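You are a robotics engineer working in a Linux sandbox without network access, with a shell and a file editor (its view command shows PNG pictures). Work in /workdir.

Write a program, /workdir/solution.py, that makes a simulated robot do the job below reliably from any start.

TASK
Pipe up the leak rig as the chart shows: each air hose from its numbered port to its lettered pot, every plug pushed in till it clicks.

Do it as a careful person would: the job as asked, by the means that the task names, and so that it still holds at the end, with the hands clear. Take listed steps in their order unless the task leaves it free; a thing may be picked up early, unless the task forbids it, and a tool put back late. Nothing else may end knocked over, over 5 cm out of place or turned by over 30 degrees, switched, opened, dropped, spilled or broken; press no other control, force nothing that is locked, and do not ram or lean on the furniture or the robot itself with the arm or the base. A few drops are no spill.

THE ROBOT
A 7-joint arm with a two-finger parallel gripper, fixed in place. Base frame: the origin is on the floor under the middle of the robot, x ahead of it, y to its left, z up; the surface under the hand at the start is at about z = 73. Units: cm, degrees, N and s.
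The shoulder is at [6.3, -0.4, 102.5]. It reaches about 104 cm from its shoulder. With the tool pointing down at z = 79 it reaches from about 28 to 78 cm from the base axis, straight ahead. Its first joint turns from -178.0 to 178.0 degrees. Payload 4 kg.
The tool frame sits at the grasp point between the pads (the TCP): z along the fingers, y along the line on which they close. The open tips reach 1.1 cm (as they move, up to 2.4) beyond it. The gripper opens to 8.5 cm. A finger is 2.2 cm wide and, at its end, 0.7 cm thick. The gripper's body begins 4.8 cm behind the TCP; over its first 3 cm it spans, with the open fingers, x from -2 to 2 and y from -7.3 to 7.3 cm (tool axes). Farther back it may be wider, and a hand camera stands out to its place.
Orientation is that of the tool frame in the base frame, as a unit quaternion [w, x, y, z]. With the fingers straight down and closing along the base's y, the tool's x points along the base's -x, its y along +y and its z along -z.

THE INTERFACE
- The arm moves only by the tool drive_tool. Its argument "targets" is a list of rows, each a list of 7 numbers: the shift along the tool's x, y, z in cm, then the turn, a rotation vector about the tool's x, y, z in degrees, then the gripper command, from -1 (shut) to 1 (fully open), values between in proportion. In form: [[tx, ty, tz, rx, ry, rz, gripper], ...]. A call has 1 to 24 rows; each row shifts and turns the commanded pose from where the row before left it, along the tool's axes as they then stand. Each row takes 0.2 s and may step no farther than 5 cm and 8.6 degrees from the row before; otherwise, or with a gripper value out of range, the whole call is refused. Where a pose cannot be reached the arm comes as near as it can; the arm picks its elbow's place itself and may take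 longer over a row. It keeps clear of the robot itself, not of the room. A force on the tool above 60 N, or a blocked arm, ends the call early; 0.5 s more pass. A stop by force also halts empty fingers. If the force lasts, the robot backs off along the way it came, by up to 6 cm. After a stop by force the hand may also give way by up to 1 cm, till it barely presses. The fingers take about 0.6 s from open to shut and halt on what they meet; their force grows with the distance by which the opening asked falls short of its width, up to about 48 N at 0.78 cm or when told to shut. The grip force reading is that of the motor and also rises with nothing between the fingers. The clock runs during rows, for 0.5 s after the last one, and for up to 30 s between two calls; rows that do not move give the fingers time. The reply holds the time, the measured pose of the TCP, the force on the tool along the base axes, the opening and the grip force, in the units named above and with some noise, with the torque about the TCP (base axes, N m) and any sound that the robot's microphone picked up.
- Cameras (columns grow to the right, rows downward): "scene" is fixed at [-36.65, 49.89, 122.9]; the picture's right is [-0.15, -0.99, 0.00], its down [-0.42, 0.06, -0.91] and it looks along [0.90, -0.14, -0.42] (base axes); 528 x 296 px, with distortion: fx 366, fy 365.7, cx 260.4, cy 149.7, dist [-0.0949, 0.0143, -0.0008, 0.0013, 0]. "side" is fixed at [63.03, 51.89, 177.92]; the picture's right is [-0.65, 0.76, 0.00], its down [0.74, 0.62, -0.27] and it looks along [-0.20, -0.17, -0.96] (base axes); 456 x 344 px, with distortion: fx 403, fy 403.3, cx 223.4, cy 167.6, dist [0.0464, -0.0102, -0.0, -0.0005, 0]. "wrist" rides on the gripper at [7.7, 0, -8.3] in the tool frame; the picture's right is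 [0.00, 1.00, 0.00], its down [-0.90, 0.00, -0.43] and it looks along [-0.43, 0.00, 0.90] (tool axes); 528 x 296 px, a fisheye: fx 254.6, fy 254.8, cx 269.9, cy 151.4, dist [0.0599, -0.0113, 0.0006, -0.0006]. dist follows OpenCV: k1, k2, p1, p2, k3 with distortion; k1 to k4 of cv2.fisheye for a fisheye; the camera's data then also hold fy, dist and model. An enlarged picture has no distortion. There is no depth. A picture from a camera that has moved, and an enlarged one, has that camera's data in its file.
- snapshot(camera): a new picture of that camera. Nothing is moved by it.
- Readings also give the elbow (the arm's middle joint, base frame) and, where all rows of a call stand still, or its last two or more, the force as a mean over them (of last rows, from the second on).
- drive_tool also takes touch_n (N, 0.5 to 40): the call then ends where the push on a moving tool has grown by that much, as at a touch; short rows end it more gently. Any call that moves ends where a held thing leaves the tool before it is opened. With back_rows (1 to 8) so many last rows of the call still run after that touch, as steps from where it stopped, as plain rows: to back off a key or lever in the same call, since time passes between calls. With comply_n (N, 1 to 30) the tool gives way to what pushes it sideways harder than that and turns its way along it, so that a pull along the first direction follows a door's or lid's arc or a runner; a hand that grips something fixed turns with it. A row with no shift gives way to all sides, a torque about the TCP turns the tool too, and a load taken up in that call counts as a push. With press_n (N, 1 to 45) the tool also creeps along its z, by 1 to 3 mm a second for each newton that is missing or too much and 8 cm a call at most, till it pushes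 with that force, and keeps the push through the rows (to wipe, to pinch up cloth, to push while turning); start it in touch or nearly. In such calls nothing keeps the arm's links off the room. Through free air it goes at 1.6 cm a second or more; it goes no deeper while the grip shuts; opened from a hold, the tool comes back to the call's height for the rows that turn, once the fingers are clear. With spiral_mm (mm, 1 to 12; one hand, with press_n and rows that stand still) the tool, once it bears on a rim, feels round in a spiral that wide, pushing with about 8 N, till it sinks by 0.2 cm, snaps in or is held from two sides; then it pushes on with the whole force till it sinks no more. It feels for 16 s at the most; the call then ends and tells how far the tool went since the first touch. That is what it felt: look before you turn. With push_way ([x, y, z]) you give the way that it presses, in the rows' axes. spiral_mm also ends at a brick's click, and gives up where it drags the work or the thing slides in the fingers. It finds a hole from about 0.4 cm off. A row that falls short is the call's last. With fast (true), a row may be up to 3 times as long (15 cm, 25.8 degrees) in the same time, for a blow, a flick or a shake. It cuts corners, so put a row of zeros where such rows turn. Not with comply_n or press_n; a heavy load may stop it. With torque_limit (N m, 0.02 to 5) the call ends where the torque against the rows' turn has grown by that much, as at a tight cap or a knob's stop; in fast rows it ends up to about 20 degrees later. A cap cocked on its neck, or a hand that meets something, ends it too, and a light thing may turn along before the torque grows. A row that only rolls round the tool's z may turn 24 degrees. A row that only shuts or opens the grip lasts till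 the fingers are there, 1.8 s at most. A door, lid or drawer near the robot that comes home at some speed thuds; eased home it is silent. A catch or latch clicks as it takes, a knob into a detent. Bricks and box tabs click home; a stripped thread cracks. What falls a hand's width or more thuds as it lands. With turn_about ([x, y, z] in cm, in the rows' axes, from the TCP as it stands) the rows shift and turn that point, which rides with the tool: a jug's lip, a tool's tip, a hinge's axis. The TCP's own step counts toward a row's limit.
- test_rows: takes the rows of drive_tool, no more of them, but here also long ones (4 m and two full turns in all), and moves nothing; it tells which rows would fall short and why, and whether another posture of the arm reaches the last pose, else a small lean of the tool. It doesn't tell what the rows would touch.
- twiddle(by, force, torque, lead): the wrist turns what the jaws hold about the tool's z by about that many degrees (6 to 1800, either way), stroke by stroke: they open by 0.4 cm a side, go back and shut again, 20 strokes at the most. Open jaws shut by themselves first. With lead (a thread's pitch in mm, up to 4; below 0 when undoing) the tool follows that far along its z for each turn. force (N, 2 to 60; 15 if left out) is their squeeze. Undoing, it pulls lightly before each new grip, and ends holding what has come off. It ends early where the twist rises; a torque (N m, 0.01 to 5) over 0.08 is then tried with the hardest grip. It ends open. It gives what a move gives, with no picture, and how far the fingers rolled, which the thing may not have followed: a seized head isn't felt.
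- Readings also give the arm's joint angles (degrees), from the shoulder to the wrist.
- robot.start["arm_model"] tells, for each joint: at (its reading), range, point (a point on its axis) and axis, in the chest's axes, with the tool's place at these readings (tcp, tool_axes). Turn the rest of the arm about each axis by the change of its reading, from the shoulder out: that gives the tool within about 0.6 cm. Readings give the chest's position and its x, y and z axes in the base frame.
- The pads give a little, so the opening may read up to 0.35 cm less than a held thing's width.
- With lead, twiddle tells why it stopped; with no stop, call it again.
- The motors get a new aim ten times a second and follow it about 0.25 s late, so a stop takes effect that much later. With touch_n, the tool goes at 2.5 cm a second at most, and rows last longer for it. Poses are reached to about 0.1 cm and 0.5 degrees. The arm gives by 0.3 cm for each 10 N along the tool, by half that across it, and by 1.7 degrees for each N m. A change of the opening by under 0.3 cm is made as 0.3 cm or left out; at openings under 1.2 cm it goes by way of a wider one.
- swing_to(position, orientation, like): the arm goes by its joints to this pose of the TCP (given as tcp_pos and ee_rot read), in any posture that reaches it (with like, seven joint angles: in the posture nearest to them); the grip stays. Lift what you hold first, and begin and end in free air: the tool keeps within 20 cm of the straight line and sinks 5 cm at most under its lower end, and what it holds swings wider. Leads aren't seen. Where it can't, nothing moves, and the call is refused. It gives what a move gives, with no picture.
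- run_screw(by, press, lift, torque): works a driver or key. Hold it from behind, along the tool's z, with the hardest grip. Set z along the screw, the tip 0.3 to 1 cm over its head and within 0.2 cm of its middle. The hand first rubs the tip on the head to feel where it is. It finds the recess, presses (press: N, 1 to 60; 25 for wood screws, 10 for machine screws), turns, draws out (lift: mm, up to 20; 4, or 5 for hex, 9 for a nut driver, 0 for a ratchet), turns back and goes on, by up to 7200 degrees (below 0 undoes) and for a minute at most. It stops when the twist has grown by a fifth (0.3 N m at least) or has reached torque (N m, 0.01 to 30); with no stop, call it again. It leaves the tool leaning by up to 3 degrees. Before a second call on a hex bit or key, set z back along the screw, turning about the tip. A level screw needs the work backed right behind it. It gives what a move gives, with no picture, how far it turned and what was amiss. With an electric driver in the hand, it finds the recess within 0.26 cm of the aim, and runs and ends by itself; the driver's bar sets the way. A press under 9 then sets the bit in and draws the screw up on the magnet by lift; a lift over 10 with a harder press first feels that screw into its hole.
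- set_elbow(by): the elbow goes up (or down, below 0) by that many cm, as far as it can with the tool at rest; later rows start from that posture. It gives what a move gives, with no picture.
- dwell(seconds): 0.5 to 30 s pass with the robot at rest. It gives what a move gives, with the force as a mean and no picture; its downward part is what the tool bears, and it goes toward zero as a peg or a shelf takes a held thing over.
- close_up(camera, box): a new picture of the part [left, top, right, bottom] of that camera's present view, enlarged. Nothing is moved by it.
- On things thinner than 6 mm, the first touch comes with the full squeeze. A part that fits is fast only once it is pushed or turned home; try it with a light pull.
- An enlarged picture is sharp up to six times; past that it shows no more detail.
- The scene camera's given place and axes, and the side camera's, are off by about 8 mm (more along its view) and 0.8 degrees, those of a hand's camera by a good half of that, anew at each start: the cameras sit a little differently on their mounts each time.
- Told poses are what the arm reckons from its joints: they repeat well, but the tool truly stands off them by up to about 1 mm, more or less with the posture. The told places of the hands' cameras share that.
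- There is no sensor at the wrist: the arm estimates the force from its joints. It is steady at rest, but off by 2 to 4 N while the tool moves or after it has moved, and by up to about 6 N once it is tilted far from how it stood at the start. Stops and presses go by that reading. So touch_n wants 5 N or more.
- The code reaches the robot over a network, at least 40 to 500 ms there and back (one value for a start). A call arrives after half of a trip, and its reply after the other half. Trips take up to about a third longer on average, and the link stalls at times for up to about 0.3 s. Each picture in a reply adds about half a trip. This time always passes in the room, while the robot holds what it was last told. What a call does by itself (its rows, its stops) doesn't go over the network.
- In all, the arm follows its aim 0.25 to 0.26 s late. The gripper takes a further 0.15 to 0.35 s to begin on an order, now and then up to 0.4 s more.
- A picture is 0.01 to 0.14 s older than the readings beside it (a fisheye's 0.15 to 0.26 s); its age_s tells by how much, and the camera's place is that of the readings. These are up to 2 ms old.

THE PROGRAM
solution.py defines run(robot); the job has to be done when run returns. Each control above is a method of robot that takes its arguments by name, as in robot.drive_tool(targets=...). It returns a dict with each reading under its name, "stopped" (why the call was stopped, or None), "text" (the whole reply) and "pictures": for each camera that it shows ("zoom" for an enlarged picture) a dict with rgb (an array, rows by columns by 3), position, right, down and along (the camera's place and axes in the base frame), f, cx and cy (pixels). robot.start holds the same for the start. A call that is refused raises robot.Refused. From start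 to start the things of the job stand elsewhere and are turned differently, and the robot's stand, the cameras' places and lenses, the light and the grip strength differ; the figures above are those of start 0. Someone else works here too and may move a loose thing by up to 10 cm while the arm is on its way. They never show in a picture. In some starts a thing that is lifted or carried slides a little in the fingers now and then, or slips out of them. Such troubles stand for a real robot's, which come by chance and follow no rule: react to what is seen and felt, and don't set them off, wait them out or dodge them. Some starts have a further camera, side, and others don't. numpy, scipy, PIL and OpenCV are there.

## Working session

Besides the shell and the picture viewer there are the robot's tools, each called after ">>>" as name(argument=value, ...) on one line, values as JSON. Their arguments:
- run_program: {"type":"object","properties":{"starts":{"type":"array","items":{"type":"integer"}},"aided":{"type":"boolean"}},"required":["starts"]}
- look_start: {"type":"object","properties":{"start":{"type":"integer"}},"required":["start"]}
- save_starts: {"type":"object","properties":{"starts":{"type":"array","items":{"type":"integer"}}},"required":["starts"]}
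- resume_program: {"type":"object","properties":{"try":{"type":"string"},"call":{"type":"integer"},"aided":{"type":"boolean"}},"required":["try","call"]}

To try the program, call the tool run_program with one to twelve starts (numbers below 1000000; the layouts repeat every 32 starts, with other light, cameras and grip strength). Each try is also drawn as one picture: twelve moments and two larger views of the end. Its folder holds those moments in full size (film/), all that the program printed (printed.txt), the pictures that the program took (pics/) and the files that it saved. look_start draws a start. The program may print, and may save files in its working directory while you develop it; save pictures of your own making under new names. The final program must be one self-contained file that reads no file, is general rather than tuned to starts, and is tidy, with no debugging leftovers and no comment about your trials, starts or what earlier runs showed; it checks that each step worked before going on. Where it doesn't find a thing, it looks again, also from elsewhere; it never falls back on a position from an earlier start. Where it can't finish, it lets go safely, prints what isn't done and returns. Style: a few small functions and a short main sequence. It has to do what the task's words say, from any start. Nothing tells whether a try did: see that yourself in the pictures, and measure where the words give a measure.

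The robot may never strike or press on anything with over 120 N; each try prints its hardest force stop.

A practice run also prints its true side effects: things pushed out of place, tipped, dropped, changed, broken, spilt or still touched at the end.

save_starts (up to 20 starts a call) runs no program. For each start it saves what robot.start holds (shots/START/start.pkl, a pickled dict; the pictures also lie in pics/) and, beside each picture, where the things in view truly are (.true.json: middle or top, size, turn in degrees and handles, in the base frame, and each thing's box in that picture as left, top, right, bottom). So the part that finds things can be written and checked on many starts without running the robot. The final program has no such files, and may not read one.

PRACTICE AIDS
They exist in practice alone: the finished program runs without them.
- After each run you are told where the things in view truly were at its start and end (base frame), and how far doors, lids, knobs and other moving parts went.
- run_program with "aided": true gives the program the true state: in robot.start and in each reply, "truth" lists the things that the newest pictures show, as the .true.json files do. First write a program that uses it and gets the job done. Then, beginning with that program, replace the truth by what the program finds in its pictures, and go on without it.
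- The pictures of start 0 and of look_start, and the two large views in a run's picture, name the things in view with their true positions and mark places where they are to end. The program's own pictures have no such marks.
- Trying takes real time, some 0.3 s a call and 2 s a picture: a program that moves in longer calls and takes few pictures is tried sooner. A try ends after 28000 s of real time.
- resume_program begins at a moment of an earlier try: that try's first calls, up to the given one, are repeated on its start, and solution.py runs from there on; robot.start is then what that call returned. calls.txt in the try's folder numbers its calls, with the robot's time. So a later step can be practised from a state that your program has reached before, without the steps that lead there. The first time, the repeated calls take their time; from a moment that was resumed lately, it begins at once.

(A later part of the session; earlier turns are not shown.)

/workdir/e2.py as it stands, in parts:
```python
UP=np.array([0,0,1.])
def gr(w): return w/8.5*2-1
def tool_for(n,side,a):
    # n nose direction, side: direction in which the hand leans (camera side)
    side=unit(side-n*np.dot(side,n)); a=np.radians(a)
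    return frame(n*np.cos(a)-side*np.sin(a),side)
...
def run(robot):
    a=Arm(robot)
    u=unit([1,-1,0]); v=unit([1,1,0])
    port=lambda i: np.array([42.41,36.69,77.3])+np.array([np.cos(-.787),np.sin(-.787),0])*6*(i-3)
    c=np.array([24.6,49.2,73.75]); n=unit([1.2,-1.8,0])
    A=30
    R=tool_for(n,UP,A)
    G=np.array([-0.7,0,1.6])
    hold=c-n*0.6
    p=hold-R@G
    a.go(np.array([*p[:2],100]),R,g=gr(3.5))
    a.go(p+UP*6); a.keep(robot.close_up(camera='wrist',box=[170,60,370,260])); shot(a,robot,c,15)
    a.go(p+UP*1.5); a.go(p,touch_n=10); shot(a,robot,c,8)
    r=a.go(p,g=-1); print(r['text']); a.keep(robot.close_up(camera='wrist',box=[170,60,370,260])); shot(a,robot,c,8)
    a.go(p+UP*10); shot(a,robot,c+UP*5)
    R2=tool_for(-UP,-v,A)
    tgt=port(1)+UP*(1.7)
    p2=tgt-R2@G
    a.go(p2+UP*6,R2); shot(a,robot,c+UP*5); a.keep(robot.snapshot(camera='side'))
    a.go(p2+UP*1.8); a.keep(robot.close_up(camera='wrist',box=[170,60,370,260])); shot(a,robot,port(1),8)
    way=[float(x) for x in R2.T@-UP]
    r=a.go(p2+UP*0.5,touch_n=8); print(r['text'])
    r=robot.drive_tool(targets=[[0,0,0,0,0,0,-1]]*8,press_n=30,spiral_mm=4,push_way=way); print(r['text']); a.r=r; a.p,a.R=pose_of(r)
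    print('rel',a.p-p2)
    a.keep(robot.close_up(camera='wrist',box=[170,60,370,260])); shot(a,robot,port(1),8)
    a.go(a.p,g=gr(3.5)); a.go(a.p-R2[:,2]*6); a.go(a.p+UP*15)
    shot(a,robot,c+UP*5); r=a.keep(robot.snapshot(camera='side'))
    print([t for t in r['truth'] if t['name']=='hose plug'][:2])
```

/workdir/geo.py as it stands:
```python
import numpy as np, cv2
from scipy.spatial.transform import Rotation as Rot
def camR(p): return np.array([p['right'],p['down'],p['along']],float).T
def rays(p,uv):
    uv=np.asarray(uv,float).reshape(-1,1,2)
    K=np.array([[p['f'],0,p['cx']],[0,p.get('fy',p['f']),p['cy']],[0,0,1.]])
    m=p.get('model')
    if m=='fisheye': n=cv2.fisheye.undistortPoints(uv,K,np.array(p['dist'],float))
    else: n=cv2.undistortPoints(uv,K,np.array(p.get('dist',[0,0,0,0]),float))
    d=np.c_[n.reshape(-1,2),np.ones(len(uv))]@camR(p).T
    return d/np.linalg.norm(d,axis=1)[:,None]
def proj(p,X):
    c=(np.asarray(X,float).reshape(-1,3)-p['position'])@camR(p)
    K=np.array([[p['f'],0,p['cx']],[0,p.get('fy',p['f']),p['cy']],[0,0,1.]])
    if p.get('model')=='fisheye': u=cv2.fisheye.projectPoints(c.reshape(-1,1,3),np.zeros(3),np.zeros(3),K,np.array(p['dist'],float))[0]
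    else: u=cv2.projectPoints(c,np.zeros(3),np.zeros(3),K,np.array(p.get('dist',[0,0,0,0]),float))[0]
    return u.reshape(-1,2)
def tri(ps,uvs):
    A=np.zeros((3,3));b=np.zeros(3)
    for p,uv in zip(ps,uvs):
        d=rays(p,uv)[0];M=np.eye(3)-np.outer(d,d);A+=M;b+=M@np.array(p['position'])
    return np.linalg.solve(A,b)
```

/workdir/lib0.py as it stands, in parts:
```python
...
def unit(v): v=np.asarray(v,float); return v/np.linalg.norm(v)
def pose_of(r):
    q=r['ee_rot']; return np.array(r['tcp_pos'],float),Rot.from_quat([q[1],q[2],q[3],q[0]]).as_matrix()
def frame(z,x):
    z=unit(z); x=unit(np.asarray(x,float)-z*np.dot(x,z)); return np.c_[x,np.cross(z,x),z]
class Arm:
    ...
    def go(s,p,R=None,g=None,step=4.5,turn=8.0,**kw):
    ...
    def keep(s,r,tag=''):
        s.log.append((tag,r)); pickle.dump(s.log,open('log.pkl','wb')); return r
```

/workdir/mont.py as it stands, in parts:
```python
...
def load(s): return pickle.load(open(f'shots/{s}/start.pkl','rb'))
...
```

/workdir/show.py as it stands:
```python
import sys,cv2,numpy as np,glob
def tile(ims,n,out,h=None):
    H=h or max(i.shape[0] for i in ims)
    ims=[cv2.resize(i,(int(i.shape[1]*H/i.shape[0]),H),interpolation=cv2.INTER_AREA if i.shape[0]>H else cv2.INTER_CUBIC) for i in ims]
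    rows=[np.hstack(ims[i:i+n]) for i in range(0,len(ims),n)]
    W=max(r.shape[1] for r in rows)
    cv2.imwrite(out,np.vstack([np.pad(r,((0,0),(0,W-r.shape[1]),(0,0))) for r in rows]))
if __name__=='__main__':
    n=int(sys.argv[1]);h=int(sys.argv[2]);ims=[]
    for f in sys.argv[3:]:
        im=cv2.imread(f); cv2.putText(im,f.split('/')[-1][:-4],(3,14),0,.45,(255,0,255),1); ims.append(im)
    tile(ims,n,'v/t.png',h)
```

>>> run_program(starts=[0], aided=true)

```text
start 0: the program ran to its end; ended at 43 s after 27 calls; force stops 0; side effects: none; picture: runs/004_start0/film.png
truly, at the start (base frame, cm): air hose middle [21.2, 58.3, 73.3]; hose plug middle [24.6, 49.2, 73.7], turned 48.0 degrees; hose plug middle [28.2, 51.6, 73.7], turned 57.0 degrees; air hose middle [65.4, 17.0, 73.3]; hose plug middle [56.2, 20.2, 73.7], turned -134.0 degrees; hose plug middle [58.5, 23.9, 73.7], turned 91.0 degrees; air hose middle [23.5, 65.1, 73.3]; hose plug middle [29.4, 57.5, 73.7], turned 83.0 degrees; hose plug middle [32.2, 60.9, 73.7], turned -158.0 degrees; air hose middle [81.0, 27.7, 73.3]; hose plug middle [71.6, 30.0, 73.7], turned -169.0 degrees; hose plug middle [73.6, 33.9, 73.7], turned 75.0 degrees; air hose middle [30.7, 70.4, 73.3]; hose plug middle [35.8, 62.2, 73.7], turned 83.0 degrees; hose plug middle [38.9, 65.3, 73.7], turned 162.0 degrees
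truly, at the end (base frame, cm): air hose middle [21.5, 58.2, 73.3]; hose plug middle [24.7, 48.7, 73.7], turned 70.0 degrees; hose plug middle [28.3, 51.7, 73.8], turned 43.0 degrees; air hose middle [65.4, 17.0, 73.3]; hose plug middle [56.2, 20.2, 73.7], turned -134.0 degrees; hose plug middle [58.5, 23.9, 73.7], turned 91.0 degrees; air hose middle [23.6, 65.2, 73.3]; hose plug middle [29.5, 57.5, 73.8], turned 65.0 degrees; hose plug middle [32.2, 60.9, 73.8], turned 109.0 degrees; air hose middle [81.0, 27.7, 73.3]; hose plug middle [71.6, 30.0, 73.7], turned -169.0 degrees; hose plug middle [73.6, 33.9, 73.7], turned 75.0 degrees; air hose middle [30.7, 70.4, 73.3]; hose plug middle [35.8, 62.2, 73.7], turned 83.0 degrees; hose plug middle [38.9, 65.3, 73.7], turned 162.0 degrees; hose chart middle [55.4, 74.0, 86.3], turned -29.0 degrees
2.8, 39.8, 4.9, 97.2, 156.0]
elbow: [16.51, 38.72, 115.3]
joints allow a turn about the tool's z of: [350.0, -20.0]
chest position: [-0.02, -0.03, 102.49]
chest axes: [[1.0, 0.0, 0.0002], [0.0, 1.0, 0.0003], [-0.0002, -0.0003, 1.0]]
go [23.693 50.561 85.156] err [-0.053 -0.551 -1.766] 1.01 F [0.8, 1.4, 0.3] w 0.0 stopped in row 2: the held thing left the tool; the commanded pose is now the measured one [74.9, 65.9, 1.6, 42.1, 5.8, 102.1, 156.6] None
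go [32.944 44.195 86.036] err [-0.024 -0.075  0.034] 0.06 F [-1.1, 0.0, -1.9] w 0.0 None [71.7, 28.5, 10.3, 119.6, 50.1, 5.8, 112.3] None
go [32.944 44.195 81.836] err [ 0.026  0.035 -0.036] 0.0 F [-0.8, 0.4, -1.8] w 0.0 None [82.1, 36.0, 24.9, 121.5, 50.3, -5.8, 108.6] None
go [32.944 44.195 80.536] err [-0.004  0.015  0.024] 0.0 F [-0.6, -0.8, 1.0] w 0.0 None [84.2, 38.4, 28.0, 122.0, 48.8, -8.9, 109.0] None
time: 18.6
tcp_pos: [32.94, 44.21, 80.56]
ee_rot: [0.239, -0.37, 0.892, 0.099]
force: [-0.6, -0.8, 1.0]
ft_torque: [0.32, -0.03, 0.24]
grip_width: 0.0
finger_force: 35.2
joint angles: [84.2, 38.4, 28.0, 122.0, 48.8, -8.9, 109.0]
elbow: [9.33, 26.21, 135.21]
joints allow a turn about the tool's z of: [360.0, -100.0]
chest position: [0.0, -0.0, 102.49]
chest axes: [[1.0, 0.0, 0.0], [0.0, 1.0, 0.0], [0.0, 0.0, 1.0]]
time: 36.4
tcp_pos: [33.37, 44.18, 79.63]
ee_rot: [0.241, -0.372, 0.89, 0.104]
force: [-3.0, 2.6, 5.7]
mean force: [-0.93, -0.11, 6.06]
ft_torque: [0.32, -0.04, -0.05]
grip_width: 0.0
finger_force: 35.9
joint angles: [85.0, 40.6, 30.6, 122.5, 47.4, -12.8, 110.1]
elbow: [8.99, 27.52, 134.19]
joints allow a turn about the tool's z of: [360.0, -100.0]
the tool went since the first touch: [0.42, -0.04, 0.0]
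chest position: [-0.01, -0.0, 102.49]
chest axes: [[1.0, 0.0, 0.0001], [0.0, 1.0, 0.0], [-0.0001, 0.0, 1.0]]
rel [ 0.426 -0.015 -0.406]
go [33.37 44.18 79.63] err [ 0.02 -0.02 -0.01] 0.0 F [0.2, 0.8, -2.1] w 3.48 None [85.0, 40.7, 30.6, 122.5, 47.4, -12.8, 110.2] None
go [31.269 42.039 84.816] err [ 0.071 -0.319 -0.406] 0.63 F [-1.4, 1.0, -1.7] w 3.48 None [84.0, 30.0, 25.8, 126.1, 51.0, -3.8, 108.8] None
go [31.34 41.72 99.41] err [ 0.   -0.01 -0.03] 0.13 F [-2.7, -0.3, -1.3] w 3.48 None [53.4, 11.5, -13.4, 112.9, 26.6, 30.0, 138.9] None
[{'name': 'hose plug', 'centre': [24.7, 48.7, 73.7], 'size': [1.5, 1.5, 4.6], 'yaw': 70.0, 'tilt': 90, 'foot_top_z': [73.0, 74.5]}, {'name': 'hose plug', 'centre': [28.3, 51.7, 73.8], 'size': [1.5, 1.5, 4.6], 'yaw': 43.0, 'tilt': 90, 'foot_top_z': [73.0, 74.5]}]
```

```bash
cd /workdir; grep -E "^go|stop|reach" runs/004_start0/printed.txt | head -8; ls runs/004_start0/pics | grep png;  python3 show.py 3 330 $(ls runs/004_start0/pics/*zoom.png | head -9)
```

```text
go [ 23.693  50.561 100.   ] err [ 11.617 -11.061   3.84 ] 72.82 F [1.1, 1.0, -0.6] w 3.52 None [64.0, 48.7, 7.4, 41.2, 10.8, 117.4, 175.5] None
go [23.693 50.561 81.156] err [-0.143  0.119  0.154] 0.15 F [2.1, 2.0, 0.4] w 3.52 None [75.8, 69.0, 3.7, 39.0, 4.1, 102.4, 156.9] None
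go [23.693 50.561 76.656] err [ 0.057 -0.071 -0.036] 0.11 F [2.0, 0.1, -0.2] w 3.52 None [75.4, 72.3, 3.1, 40.5, 4.4, 97.7, 156.3] None
go [23.693 50.561 75.156] err [-0.033  0.059  0.924] 0.19 F [-0.2, 1.1, 3.5] w 3.52 stopped in row 1: the force on the tool changed by as much as was asked; the commanded pose now lies on the row's line, as far along as the tool got [75.4, 72.8, 2.7, 40.2, 4.6, 97.4, 156.2] None
go [23.693 50.561 75.156] err [0.207 0.689 1.644] 1.26 F [3.6, 7.1, 26.5] w 0.0 None [75.5, 72.2, 2.8, 39.8, 4.9, 97.2, 156.0] None
go [23.693 50.561 85.156] err [-0.053 -0.551 -1.766] 1.01 F [0.8, 1.4, 0.3] w 0.0 stopped in row 2: the held thing left the tool; the commanded pose is now the measured one [74.9, 65.9, 1.6, 42.1, 5.8, 102.1, 156.6] None
go [32.944 44.195 86.036] err [-0.024 -0.075  0.034] 0.06 F [-1.1, 0.0, -1.9] w 0.0 None [71.7, 28.5, 10.3, 119.6, 50.1, 5.8, 112.3] None
go [32.944 44.195 81.836] err [ 0.026  0.035 -0.036] 0.0 F [-0.8, 0.4, -1.8] w 0.0 None [82.1, 36.0, 24.9, 121.5, 50.3, -5.8, 108.6] None
000_scene.png
000_side.png
000_wrist.png
003_zoom.png
005_zoom.png
008_zoom.png
010_zoom.png
012_zoom.png
014_zoom.png
016_zoom.png
017_side.png
020_zoom.png
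021_zoom.png
025_zoom.png
026_zoom.png
031_zoom.png
032_side.png
```

View /workdir/v/t.png

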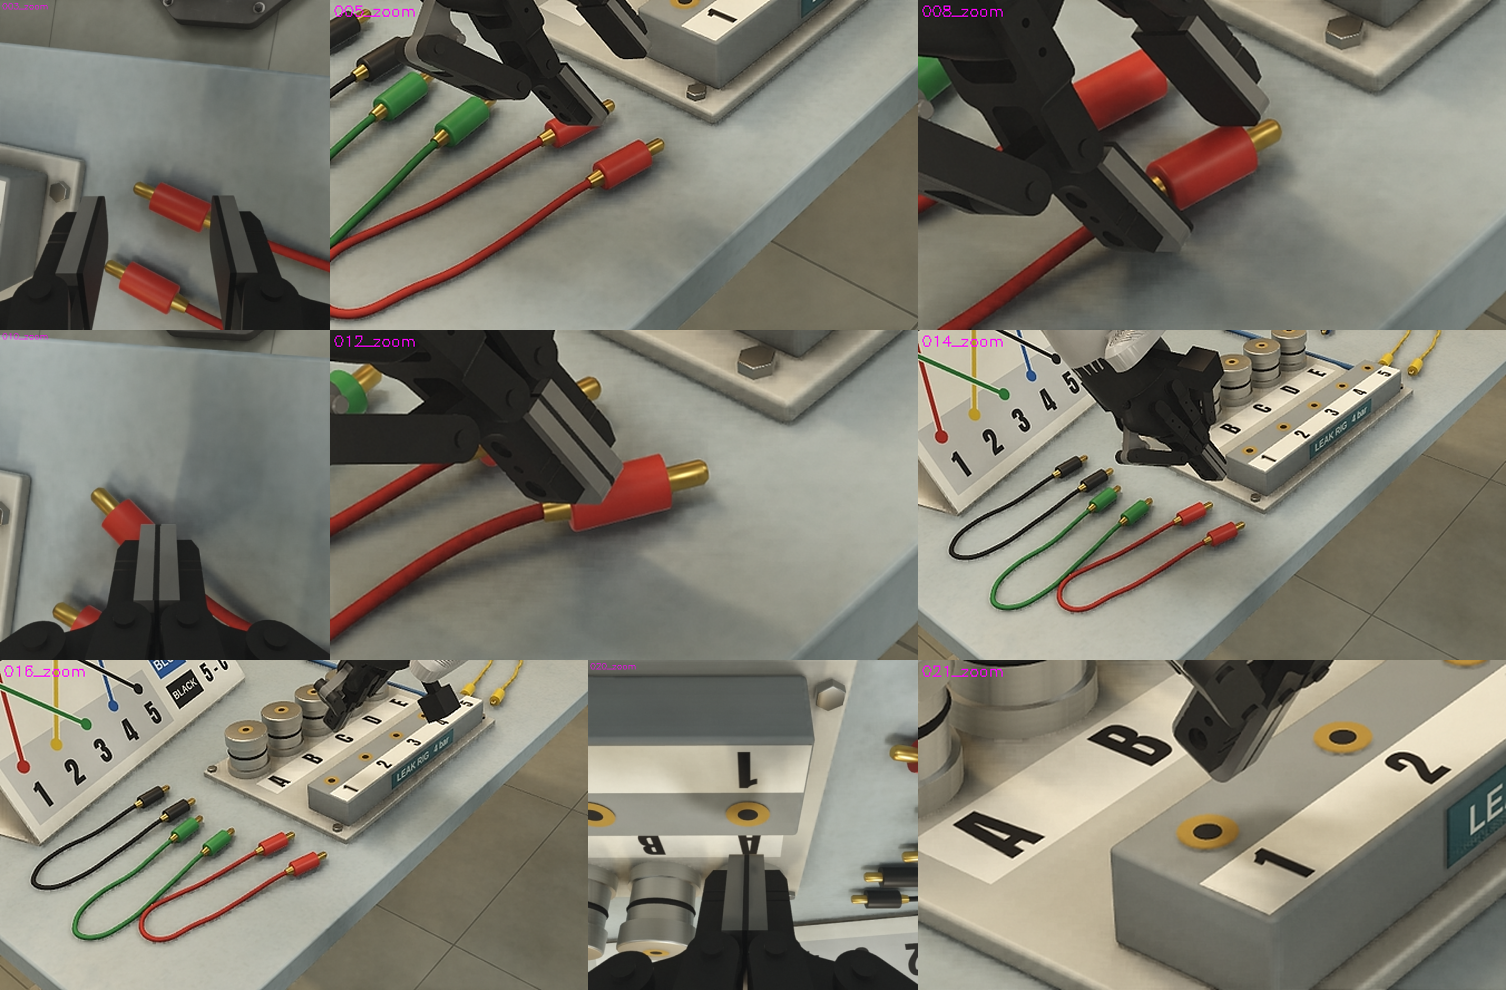

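```bash
cd /workdir; cat > kin.py <<'E'
from geo import *
def skew(a): return np.array([[0,-a[2],a[1]],[a[2],0,-a[0]],[-a[1],a[0],0]])
class Kin:
    def __init__(s,start):
        m=start['arm_model']; C=np.array(start['chest axes']).T; o=np.array(start['chest position'])
        s.at=np.array(m['at']); s.lo,s.hi=np.array(m['range']).T
        s.pt=np.array(m['point'])@C.T+o; s.ax=np.array(m['axis'])@C.T; s.ax/=np.linalg.norm(s.ax,axis=1)[:,None]
        s.tcp=C@m['tcp']+o; s.R0=C@np.array(m['tool_axes']).T
        s.K=[skew(a) for a in s.ax]; s.K2=[k@k for k in s.K]
    def fk(s,q):
        R=np.eye(3);t=np.zeros(3);P=np.zeros((7,3));A=np.zeros((7,3))
        d=np.radians(q-s.at);si=np.sin(d);co=1-np.cos(d)
        for i in range(7):
            P[i]=R@s.pt[i]+t;A[i]=R@s.ax[i]
            R=R@(np.eye(3)+si[i]*s.K[i]+co[i]*s.K2[i]); t=P[i]-R@s.pt[i]
        return R@s.tcp+t,R@s.R0,P,A
    def ik(s,p,R,q,n=60,margin=4):
        q=np.array(q,float)
        for _ in range(n):
            t,Rt,P,A=s.fk(q)
            e=np.r_[(p-t)/30,cv2.Rodrigues(R@Rt.T)[0].ravel()]
            if np.abs(e).max()<1e-3: return q
            J=np.r_[np.cross(A,t-P).T/30,A.T]
            dq=np.degrees(J.T@np.linalg.solve(J@J.T+0.002*np.eye(6),e))
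            dq*=min(1,25/np.abs(dq).max())
            q=np.clip(q+dq,s.lo+margin,s.hi-margin)
        return None
E
cat > k1.py <<'E'
from kin import *; from mont import load
exec(open('lib0.py').read()); exec(open('e2.py').read())
K=Kin(load(0))
print(K.fk(np.array([71.7, 28.5, 10.3, 119.6, 50.1, 5.8, 112.3]))[0], K.fk(np.zeros(7))[::2], K.fk(np.zeros(7))[1],K.fk(np.zeros(7))[3])
rng=np.random.default_rng(0)
u=unit([1,-1,0]); v=unit([1,1,0])
def sols(name,p,R):
    out=[]
    for j5 in(-120,-40,40,120):
      for j6 in (-60,60):
        for j7 in (-120,0,120):
          q=K.ik(np.array(p,float),R,[np.degrees(np.arctan2(p[1],p[0]-6)),40,0,80,j5,j6,j7])
          if q is not None and abs(q[2])<35: out.append(q)
    out.sort(key=lambda q:abs(q[2])); keep=[]
    for q in out:
        if all(np.abs(q-k).max()>70 for k in keep): keep.append(q)
    print(name,*[q.round().astype(int) for q in keep])
for A in (30,45):
  for nm,p,n in [('red',[24,50,75],u),('black',[38,65,75],u),('yellow',[56,20,75],-u),('blue',[73,33,75],-u),('L v',[30,55,75],v),('L -v',[30,55,75],-v),('L -u',[30,55,75],-u),('R v',[62,25,75],v),('R -v',[62,25,75],-v),('R u',[62,25,75],u)]:
    sols(f'pick {A} {nm}',p,tool_for(n,UP,A))
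  for nm,p in [('1',[34,45,80]),('5',[51,28,80]),('A',[43,54,82]),('E',[60,37,82])]:
    for sn,sd in [('-v',-v),('u',u),('-u',-u),('v',v)]:
        sols(f'ins {A} {nm} {sn}',p,tool_for(-UP,sd,A))
E
python3 k1.py
```

```text
[32.944 44.083 86.073] (array([  5.997,   0.143, 206.954]), array([[  6.   ,   0.001,  89.65 ],
       [  5.997,  -0.534, 102.49 ],
       [  5.998,  -1.176, 123.532],
       [  5.999,  -0.536, 144.572],
       [  6.002,   0.099, 165.411],
       [  5.996,   0.113, 176.004],
       [  5.996,   0.143, 192.754]])) [[-1.  0. -0.]
 [-0. -1.  0.]
 [-0.  0.  1.]] [[ 0.  0.  1.]
 [-0.  1.  0.]
 [ 0.  0. -1.]
 [-0.  1. -0.]
 [ 0. -0. -1.]
 [-0.  1. -0.]
 [ 0. -0. -1.]]
pick 30 red [  90   85   -3   36 -138 -107   38] [  93   84    7   36   33  105 -139]
pick 30 black
pick 30 yellow [ -1  85  -5  36 -36 104 139] [   2   84    5   36  135 -107  -38]
pick 30 blue
pick 30 L v [ 80  63  -3 119 -37 -63   1] [  72   64  -13  119  143   68 -171] [ 96  64  18 120 148  52 162]
pick 30 L -v
pick 30 L -u [ 42  70   5  79 107 -71 -34] [ 35  70  -9  78 -62  62 143]
pick 30 R v [ 11  62   3 117  36 -61  -3] [  17   63   11  117 -143   65  171] [  -5   65  -20  117 -149   50 -162]
pick 30 R -v
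pick 30 R u [  48   71   -4   75 -108  -71   36] [  54   71    9   75   61   63 -140]
ins 30 1 -v [  62   38   -2  119  -61  -12 -135] [ 62  38  -2 119 119  12  46] [ 73  38  14 120 -10  -6 171] [  76   38   17  120 -171    5  -29]
ins 30 1 u [ 41  48   0  91 140 -51 123] [ 37  48  -6  91 -35  48 -61]
ins 30 1 -u [76 55  6 75 23 67 51] [  68   55   -9   75 -145  -71 -138]
ins 30 1 v [ 53  68  -7  44   0  98 -12] [  48   70  -22   43 -167  -98  162]
ins 30 5 -v [  28   38    2  119 -119   12  -44] [ 28  38   2 119  62 -12 135] [  16   39  -14  119   11   -5 -171] [ 14  39 -17 119 171   5  29]
ins 30 5 u [ 14  55  -6  75 -24  67 -50] [ 22  55  10  75 144 -71 138]
ins 30 5 -u [  49   48    1   91 -141  -50 -122] [52 48  6 92 35 48 61]
ins 30 5 v [35 68  2 44  3 98 11] [  42   69   23   45  167  -99 -161]
ins 30 A -v [ 59  45   1  94  28  14 140] [  57   45   -3   94 -144  -15  -46] [ 67  45  13  94 171 -12  -7] [  71   46   19   95  -27   13 -171]
ins 30 A u [ 40  60  -4  57 -29  67 -75] [ 39  61  -7  57 154 -66 104]
ins 30 A -u [  67   70   -5   35 -148  -89 -119] [70 70  9 35 20 87 66]
ins 30 A v
ins 30 E -v [  31   45   -1   94  -29   14 -139] [ 33  45   2  94 144 -15  46] [  23   46  -13   94 -171  -12    7] [ 19  47 -19  93  27  13 171]
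ins 30 E u [ 20  70  -7  35 -21  87 -65] [ 20  70  -7  34 159 -87 115]
ins 30 E -u [50 60  5 57 28 67 75] [  51   60    8   57 -155  -66 -103]
ins 30 E v
pick 45 red [  89   72    2   54   29   88 -142] [  90   72    6   54 -154  -87   39]
pick 45 black
pick 45 yellow [  4  72  -1  53 -32  88 142] [  2  73  -4  53 151 -87 -40]
pick 45 blue
pick 45 L v [ 77  53  -1 114 -42 -36  12] [  79   53    2  114  140   34 -171] [ 93  55  22 115 157  26 163]
pick 45 L -v
pick 45 L -u [ 43  62  -3  81 -57  54 133] [ 43  62  -4  81 124 -53 -48]
pick 45 R v [ 13  54   1 112  43 -34 -14] [  12   54   -2  112 -139   33  169] [  -2   57  -23  111 -158   24 -162]
pick 45 R -v
pick 45 R u [  46   63    3   78   55   55 -130] [  47   63    4   78 -125  -54   50]
ins 45 1 -v [ 66  43  -1 131 155  40   5] [  62   44   -6  131  -28  -41 -171] [ 76  43  12 131 -16 -37 171]
ins 45 1 u [ 33  54  -2  90 -52  60 -43] [ 37  54   6  90 123 -64 141]
ins 45 1 -u [  76   63   -5   66 -139  -83 -141] [83 63 10 67 29 78 46]
ins 45 1 v
ins 45 5 -v [  23   43    0  131 -155   40   -4] [ 27  43   6 131  29 -41 171] [  14   44  -12  130   16  -37 -171]
ins 45 5 u [ 14  63   6  67 139 -84 142] [  7  63  -9  66 -29  79 -45]
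ins 45 5 -u [57 54  2 90 51 59 43] [  53   54   -5   90 -123  -63 -141]
ins 45 5 v
ins 45 A -v [ 60  46  -1 108 146  21  21] [  65   46    7  108  -24  -18 -171] [ 71  46  15 108 -10 -17 171] [  77   47   25  108 -171   16  -32]
ins 45 A u [ 39  65   7  56 -52  77 -59] [ 39  65   8  56 127 -77 121]
ins 45 A -u [  72   82   -2   17 -138 -103 -117] [ 72  82  -8  17  47 104  63]
ins 45 A v
ins 45 E -v [  29   46    0  108 -146   21  -21] [ 24  46  -7 108  25 -18 171] [  19   47  -15  107   10  -17 -171] [ 13  49 -25 107 171  16  32]
ins 45 E u [  18   82    5   17  135 -103  117] [ 18  81  11  17 -50 104 -62]
ins 45 E -u [52 65 -5 56 51 76 60] [  51   65   -7   56 -128  -76 -121]
ins 45 E v
```

```bash
cd /workdir; cat >> lib0.py <<'E'
    def swing(s,p,R,like):
        q=Rot.from_matrix(R).as_quat()
        s.r=s.robot.swing_to(position=[float(x) for x in p],orientation=[float(x) for x in (q[3],q[0],q[1],q[2])],like=[float(x) for x in like])
        s.p,s.R=pose_of(s.r)
        print('swing',p,'err',s.p-p,round(np.degrees(Rot.from_matrix(s.R.T@R).magnitude()),2),'F',s.r['force'],'w',s.r['grip_width'],s.r['stopped'],s.r['joint angles'],np.round(like),s.r['time'])
        return s.r
E
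python3 - <<'E'
s=open('e2.py').read()
s=s.replace("a.go(np.array([*p[:2],100]),R,g=gr(3.5))","a.go(a.p,g=gr(3.5)); r=a.swing(p+UP*12,R,[93,74,7,36,33,105,-139]); print(r['text'])")
s=s.replace("A=30","A=35")
s=s.replace("a.go(p+UP*6);","a.go(p+UP*6,R);").replace("a.go(p+UP*1.5);","a.go(p+UP*1.5,R);")
open('e2.py','w').write(s)
E
cat geo.py lib0.py e2.py > solution.py
```

```text
(no output)
```

>>> run_program(starts=[0], aided=true)

```text
start 0: the program ran to its end; ended at 49 s after 28 calls; force stops 0; side effects: none; picture: runs/005_start0/film.png
truly, at the start (base frame, cm): air hose middle [21.2, 58.3, 73.3]; hose plug middle [24.6, 49.2, 73.7], turned 48.0 degrees; hose plug middle [28.2, 51.6, 73.7], turned 57.0 degrees; air hose middle [65.4, 17.0, 73.3]; hose plug middle [56.2, 20.2, 73.7], turned -134.0 degrees; hose plug middle [58.5, 23.9, 73.7], turned 91.0 degrees; air hose middle [23.5, 65.1, 73.3]; hose plug middle [29.4, 57.5, 73.7], turned 83.0 degrees; hose plug middle [32.2, 60.9, 73.7], turned -158.0 degrees; air hose middle [81.0, 27.7, 73.3]; hose plug middle [71.6, 30.0, 73.7], turned -169.0 degrees; hose plug middle [73.6, 33.9, 73.7], turned 75.0 degrees; air hose middle [30.7, 70.4, 73.3]; hose plug middle [35.8, 62.2, 73.7], turned 83.0 degrees; hose plug middle [38.9, 65.3, 73.7], turned 162.0 degrees
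truly, at the end (base frame, cm): air hose middle [39.0, 45.6, 82.3]; hose plug middle [33.8, 45.2, 78.6], turned -136.0 degrees; hose plug middle [32.9, 50.0, 74.5], turned -125.0 degrees; air hose middle [65.4, 17.0, 73.3]; hose plug middle [56.2, 20.2, 73.7], turned -134.0 degrees; hose plug middle [58.5, 23.9, 73.7], turned 91.0 degrees; air hose middle [23.5, 65.1, 73.3]; hose plug middle [29.4, 57.5, 73.7], turned 83.0 degrees; hose plug middle [32.2, 60.9, 73.7], turned -158.0 degrees; air hose middle [81.0, 27.7, 73.3]; hose plug middle [71.6, 30.0, 73.7], turned -169.0 degrees; hose plug middle [73.6, 33.9, 73.7], turned 75.0 degrees; air hose middle [30.7, 70.4, 73.3]; hose plug middle [35.8, 62.2, 73.7], turned 83.0 degrees; hose plug middle [38.9, 65.3, 73.7], turned 162.0 degrees; hose chart middle [55.4, 74.0, 86.3], turned -29.0 degrees
42.0, 102.48]
joints allow a turn about the tool's z of: [40.0, -320.0]
chest position: [0.0, -0.0, 102.49]
chest axes: [[1.0, 0.0, 0.0], [0.0, 1.0, 0.0], [0.0, 0.0, 1.0]]
go [23.763 50.456 85.241] err [ 0.017  0.024 -0.081] 0.2 F [-0.1, 3.3, 0.1] w 1.48 None [94.6, 80.1, 40.4, 27.2, 1.0, 116.3, -127.4] None
go [32.884 44.134 85.909] err [ 0.086 -0.104  0.031] 0.35 F [-0.2, 0.6, -1.9] w 1.48 None [70.8, 28.9, 7.3, 124.1, -55.2, -10.0, -143.1] None
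go [32.884 44.134 81.709] err [-0.024  0.046 -0.039] 0.16 F [-1.2, 1.8, -2.9] w 1.48 None [62.6, 35.7, -4.1, 125.2, -45.3, -19.9, -152.4] None
go [32.884 44.134 80.409] err [-0.044  0.036  0.271] 0.19 F [-1.5, -0.6, 3.2] w 1.48 None [60.9, 37.5, -6.3, 125.6, -43.2, -22.4, -154.1] None
time: 32.3
tcp_pos: [32.84, 44.17, 80.68]
ee_rot: [0.279, -0.366, 0.88, 0.114]
force: [-1.5, -0.6, 3.2]
ft_torque: [0.31, -0.18, -0.04]
grip_width: 1.48
finger_force: 47.7
joint angles: [60.9, 37.5, -6.3, 125.6, -43.2, -22.4, -154.1]
elbow: [18.92, 22.12, 135.89]
joints allow a turn about the tool's z of: [90.0, -300.0]
chest position: [-0.01, -0.01, 102.49]
chest axes: [[1.0, 0.0, 0.0001], [0.0, 1.0, 0.0001], [-0.0001, -0.0001, 1.0]]
time: 42.5
tcp_pos: [32.59, 44.1, 79.99]
ee_rot: [0.327, -0.342, 0.873, 0.118]
force: [-2.5, -0.4, -1.2]
mean force: [-1.58, -0.77, 8.99]
ft_torque: [0.49, -0.53, -0.05]
grip_width: 1.48
finger_force: 48.0
joint angles: [61.7, 41.4, -10.4, 129.2, -42.0, -36.5, -160.3]
elbow: [19.6, 24.2, 134.1]
joints allow a turn about the tool's z of: [80.0, -250.0]
the tool went since the first touch: [-0.28, -0.07, -0.69]
chest position: [0.0, -0.0, 102.49]
chest axes: [[1.0, 0.0, 0.0], [0.0, 1.0, 0.0], [0.0, 0.0, 1.0]]
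stopped in row 8: it sank and bears again, or is held from two sides; the commanded pose is now the measured one
rel [-0.294 -0.034  0.081]
go [32.59 44.1  79.99] err [0. 0. 0.] 0.11 F [-2.5, -0.3, -2.5] w 3.52 None [61.8, 41.4, -10.4, 129.1, -42.0, -36.4, -160.2] None
go [30.157 41.667 84.905] err [-0.037 -0.047 -0.005] 0.0 F [-0.1, 1.9, -1.8] w 3.52 None [65.0, 31.2, -9.5, 133.9, -49.7, -32.2, -155.5] None
go [30.12 41.62 99.9 ] err [0.07 0.08 0.  ] 0.0 F [-1.5, 0.4, -2.1] w 3.52 None [63.9, 8.8, -9.4, 122.6, -118.7, -24.4, -81.8] None
[{'name': 'hose plug', 'centre': [33.8, 45.2, 78.6], 'size': [1.5, 1.5, 4.6], 'yaw': -136.0, 'tilt': 3, 'foot_top_z': [76.2, 80.9]}, {'name': 'hose plug', 'centre': [32.9, 50.0, 74.5], 'size': [1.5, 1.5, 4.6], 'yaw': -125.0, 'tilt': 56, 'foot_top_z': [72.6, 76.4]}]
```

```bash
cd /workdir; grep -E "^go|^swing|stop|reach|sound|click" runs/005_start0/printed.txt | head -6;  python3 show.py 4 300 $(ls runs/005_start0/pics/*zoom.png | tail -11) runs/005_start0/pics/*_side.png
```

```text
go [ 44.85  30.7  107.16] err [0.   0.02 0.02] 0.0 F [0.0, 0.0, -0.2] w 3.52 None [33.2, 25.9, -8.6, 68.4, 3.7, 85.8, 138.9] None
swing [23.763 50.456 87.241] err [ 0.037 -0.016  0.019] 0.5 F [0.3, 3.3, -1.1] w 3.52 None [94.9, 78.5, 41.5, 27.3, 1.1, 117.5, -125.3] [  93   74    7   36   33  105 -139] 15.6
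go [23.763 50.456 81.241] err [-0.023 -0.016 -0.011] 0.43 F [0.7, 3.2, -0.1] w 3.52 None [94.6, 83.4, 40.4, 26.9, -0.7, 114.1, -129.8] None
go [23.763 50.456 76.741] err [0.007 0.064 0.039] 0.32 F [2.7, 3.8, -0.2] w 3.52 None [93.6, 87.9, 39.5, 23.7, -1.9, 113.1, -132.0] None
go [23.763 50.456 75.241] err [ 0.047 -0.006 -0.011] 0.1 F [1.7, 2.6, -0.6] w 3.52 None [93.2, 89.5, 39.2, 22.5, -2.3, 112.9, -132.8] None
go [23.763 50.456 75.241] err [-0.113  0.024  0.069] 0.11 F [1.0, 3.4, 1.2] w 1.48 None [93.2, 89.5, 39.2, 22.2, -2.3, 113.1, -132.8] None
```

View /workdir/v/t.png

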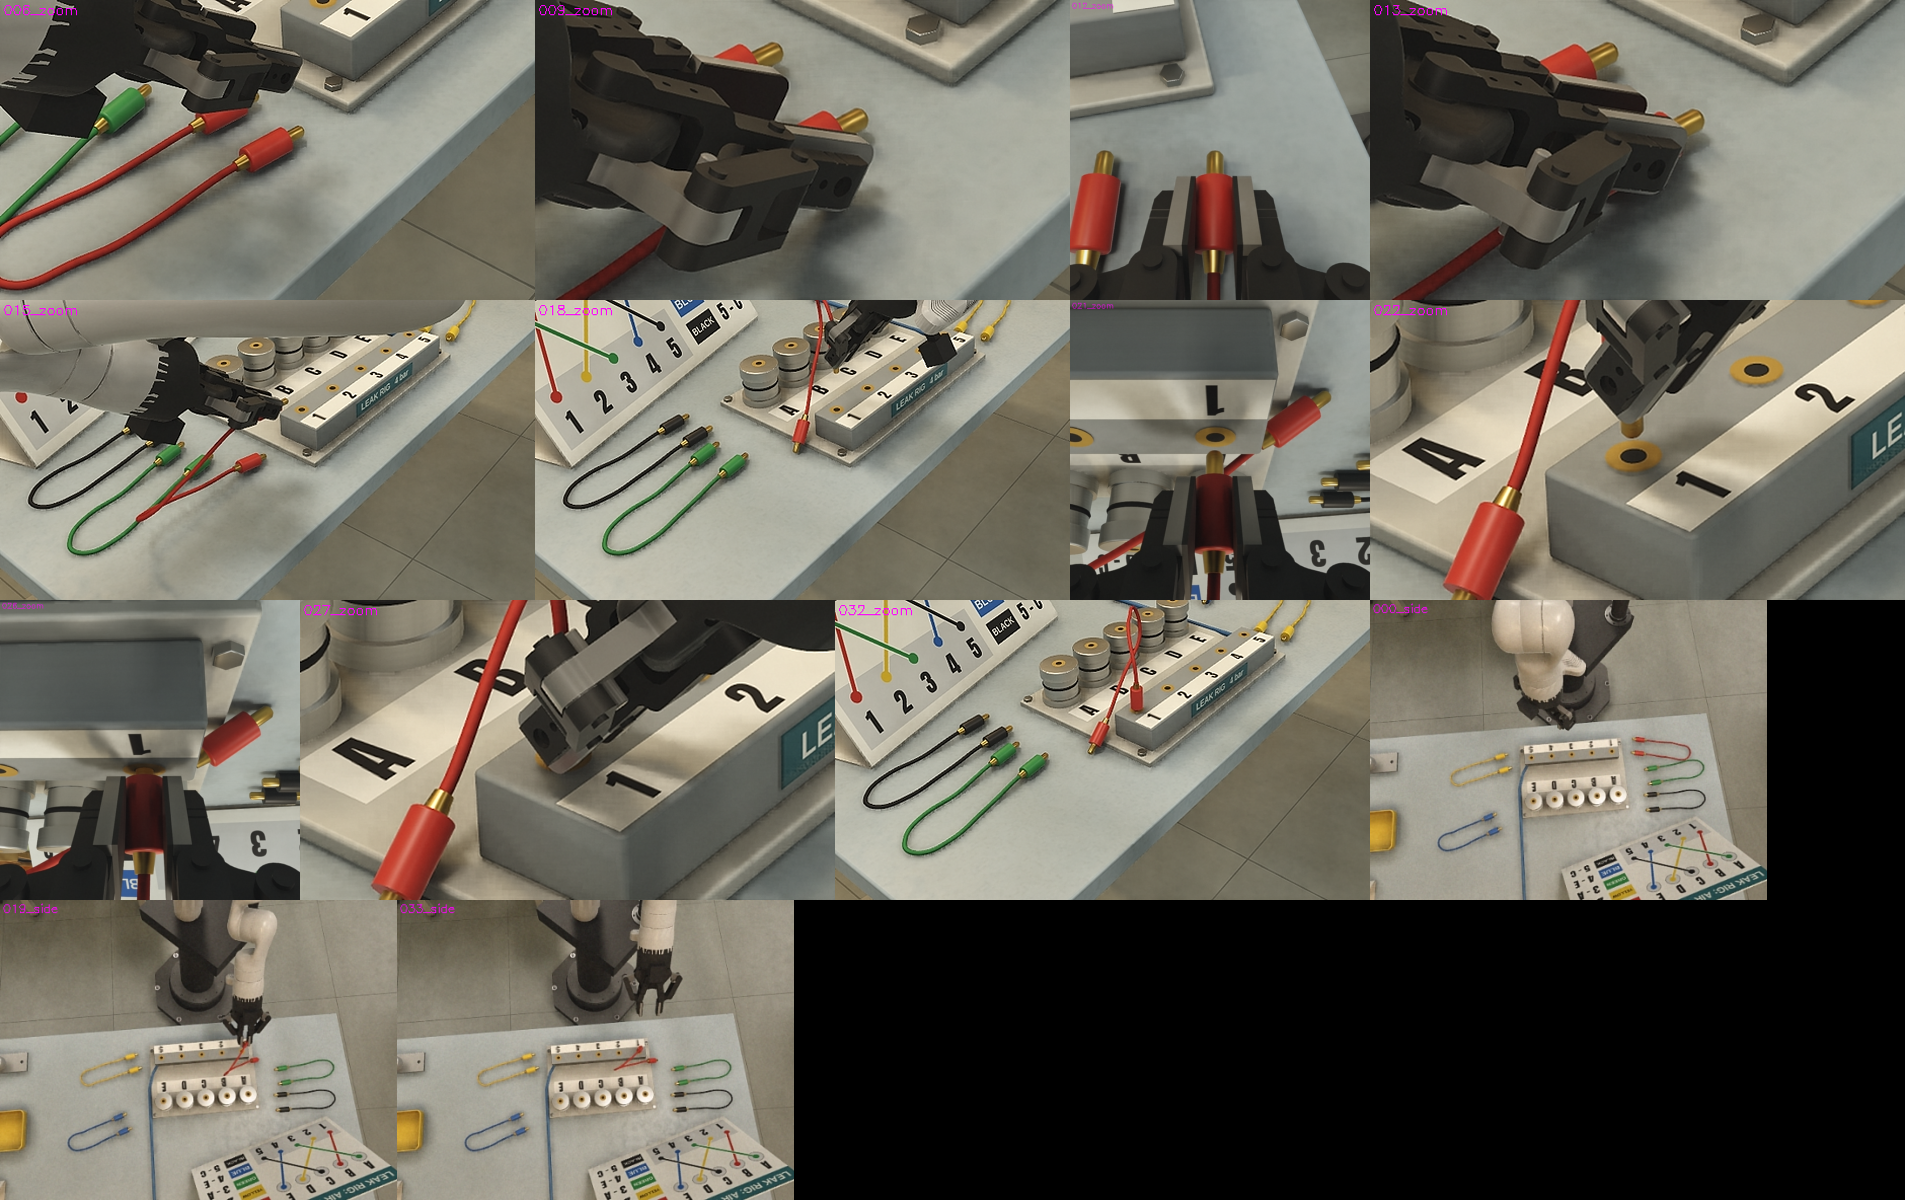

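```bash
cd /workdir; cat runs/005_start0/calls.txt | tr '\n' ';'; cat > e3.py <<'E'
def run(robot):
    a=Arm(robot)
    cam=robot.start['pictures']['scene']
    p=np.array([30,32,100.])
    d=unit((p-cam['position'])*[1,1,0]); s=np.cross(UP,d)
    for g,x in [(3.2,-d),(1.5,-d),(3.2,s),(3.2,d)]:
        a.go(p,frame(-UP,x),g=gr(g)); a.go(p,frame(-UP,x))
        u=proj(cam,p+UP*8)[0]
        a.keep(robot.close_up(camera='scene',box=[u[0]-110,max(0,u[1]-62),u[0]+110,u[1]+62]))
    a.go(p-UP*10,frame(-UP,s)); u=proj(cam,p+UP*5)[0]
    a.keep(robot.close_up(camera='scene',box=[u[0]-160,max(0,u[1]-90),u[0]+160,u[1]+90]))
E
python3 - <<'E'
s=open('e2.py').read(); open('lib1.py','w').write(s[:s.index('def run')])
E
cat geo.py lib0.py lib1.py e3.py > solution.py
```

```text
1 1.4 s drive_tool;2 15.6 s swing_to;3 16.8 s drive_tool;4 17.1 s close_up;5 17.4 s close_up;6 18.8 s drive_tool;7 20.1 s drive_tool;8 20.3 s close_up;9 22.0 s drive_tool;10 22.3 s close_up;11 22.6 s close_up;12 24.1 s drive_tool;13 24.3 s close_up;14 28.5 s drive_tool;15 28.8 s close_up;16 29.1 s snapshot;17 30.3 s drive_tool;18 30.5 s close_up;19 30.9 s close_up;20 32.3 s drive_tool;21 42.5 s drive_tool;22 42.8 s close_up;23 43.2 s close_up;24 44.7 s drive_tool;25 45.8 s drive_tool;26 48.1 s drive_tool;27 48.4 s close_up;28 48.8 s snapshot;
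```

>>> run_program(starts=[5])

```text
start 5: the program ran to its end; ended at 16 s after 14 calls; force stops 0; side effects: none; picture: runs/006_start5/film.png
truly, at the start (base frame, cm): air hose middle [15.6, 64.5, 73.3]; hose plug middle [17.1, 54.9, 73.7], turned 36.0 degrees; hose plug middle [21.2, 56.5, 73.7], turned 49.0 degrees; air hose middle [61.4, 17.7, 73.3]; hose plug middle [52.7, 22.1, 73.7], turned -142.0 degrees; hose plug middle [55.5, 25.5, 73.7], turned 83.0 degrees; air hose middle [23.4, 66.8, 73.3]; hose plug middle [27.1, 57.8, 73.7], turned 71.0 degrees; hose plug middle [30.7, 60.3, 73.7], turned 123.0 degrees; air hose middle [67.6, 24.5, 73.3]; hose plug middle [60.2, 30.9, 73.7], turned 164.0 degrees; hose plug middle [63.8, 33.5, 73.7], turned 48.0 degrees; air hose middle [28.2, 75.6, 73.3]; hose plug middle [33.2, 67.3, 73.7], turned 80.0 degrees; hose plug middle [36.3, 70.4, 73.7], turned 132.0 degrees
truly, at the end (base frame, cm): air hose middle [15.6, 64.5, 73.3]; hose plug middle [17.1, 54.9, 73.7], turned 36.0 degrees; hose plug middle [21.2, 56.5, 73.7], turned 49.0 degrees; air hose middle [61.4, 17.7, 73.3]; hose plug middle [52.7, 22.1, 73.7], turned -142.0 degrees; hose plug middle [55.5, 25.5, 73.7], turned 83.0 degrees; air hose middle [23.4, 66.8, 73.3]; hose plug middle [27.1, 57.8, 73.7], turned 71.0 degrees; hose plug middle [30.7, 60.3, 73.7], turned 123.0 degrees; air hose middle [67.6, 24.5, 73.3]; hose plug middle [60.2, 30.9, 73.7], turned 164.0 degrees; hose plug middle [63.8, 33.5, 73.7], turned 48.0 degrees; air hose middle [28.2, 75.6, 73.3]; hose plug middle [33.2, 67.3, 73.7], turned 80.0 degrees; hose plug middle [36.3, 70.4, 73.7], turned 132.0 degrees
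go [ 30.  32. 100.] err [-0.02 -0.01 -0.01] 0.28 F [0.1, -1.6, -1.7] w 3.17 None [47.2, 15.4, -7.2, 97.4, 1.9, 67.3, 131.4] None
go [ 30.  32. 100.] err [ 0.04  0.07 -0.03] 0.38 F [-0.4, -1.0, -2.0] w 3.17 None [47.2, 15.6, -7.3, 97.2, 2.0, 67.4, 131.9] None
go [ 30.  32. 100.] err [-0.01  0.    0.04] 0.53 F [-1.3, -0.1, -1.6] w 1.45 None [47.7, 15.4, -7.2, 97.4, 2.5, 67.3, 130.8] None
go [ 30.  32. 100.] err [0.   0.01 0.04] 0.28 F [-1.3, 0.0, -2.0] w 1.45 None [47.4, 15.6, -7.3, 97.0, 2.2, 67.7, 131.2] None
go [ 30.  32. 100.] err [-0.01 -0.04  0.  ] 0.36 F [1.1, -0.4, -0.8] w 3.17 None [58.7, 15.0, 7.7, 97.8, -2.5, 67.3, 46.3] None
go [ 30.  32. 100.] err [ 0.   -0.04  0.01] 0.25 F [1.1, -0.5, -0.8] w 3.17 None [58.7, 15.0, 7.7, 97.8, -2.5, 67.3, 46.5] None
go [ 30.  32. 100.] err [-0.01 -0.03 -0.01] 0.43 F [0.5, -0.3, 0.4] w 3.17 None [71.2, 15.5, 23.3, 98.2, -6.3, 67.7, -40.0] None
go [ 30.  32. 100.] err [ 0.03  0.07 -0.01] 0.43 F [0.2, -0.4, 0.3] w 3.17 None [70.9, 15.4, 23.1, 98.3, -6.6, 67.4, -39.1] None
go [30. 32. 90.] err [-0.04 -0.09  0.09] 0.16 F [0.7, 1.0, -0.5] w 3.17 None [55.7, 22.2, 3.8, 108.3, -1.9, 49.5, 45.7] None
```

```bash
cd /workdir; cat > g1.py <<'E'
from geo import *; import pickle; from show import tile
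exec(open('lib0.py').read())
log=pickle.load(open('runs/006_start5/log.pkl','rb')); ims=[]
for k,(t,r) in enumerate(log):
    if k==4: continue
    p=r['pictures']['zoom']; P,R=pose_of(r)
    ax=R[:,0] if k==2 else R[:,1]
    s=22; A,Z=np.meshgrid(np.arange(-14,14,1/s),np.arange(-20,4,1/s))
    X=P+A[...,None]*ax+Z[...,None]*R[:,2]
    u=proj(p,X.reshape(-1,3)).reshape(*A.shape,2).astype(np.float32)
    im=cv2.remap(p['rgb'][...,::-1],u[...,0],u[...,1],cv2.INTER_CUBIC); im=(255*(im/255.)**.6).astype(np.uint8)
    for a in range(-14,14,2): cv2.line(im,((a+14)*s,0),((a+14)*s,999),(0,255,0) if a==0 else (200,120,0),1); cv2.putText(im,str(a),((a+14)*s,520),0,.4,(0,0,255),1)
    for z in range(-20,4,2): cv2.line(im,(0,(z+20)*s),(999,(z+20)*s),(0,255,0) if z==0 else (200,120,0),1); cv2.putText(im,str(z),(0,(z+20)*s),0,.4,(0,0,255),1)
    ims.append(im)
tile(ims,2,'v/t.png')
E
python3 g1.py
```

```text
Traceback (most recent call last):
  File "/workdir/g1.py", line 6, in <module>
    p=r['pictures']['zoom']; P,R=pose_of(r)
                                 ~~~~~~~^^^
  File "<string>", line 5, in pose_of
KeyError: 'ee_rot'
```

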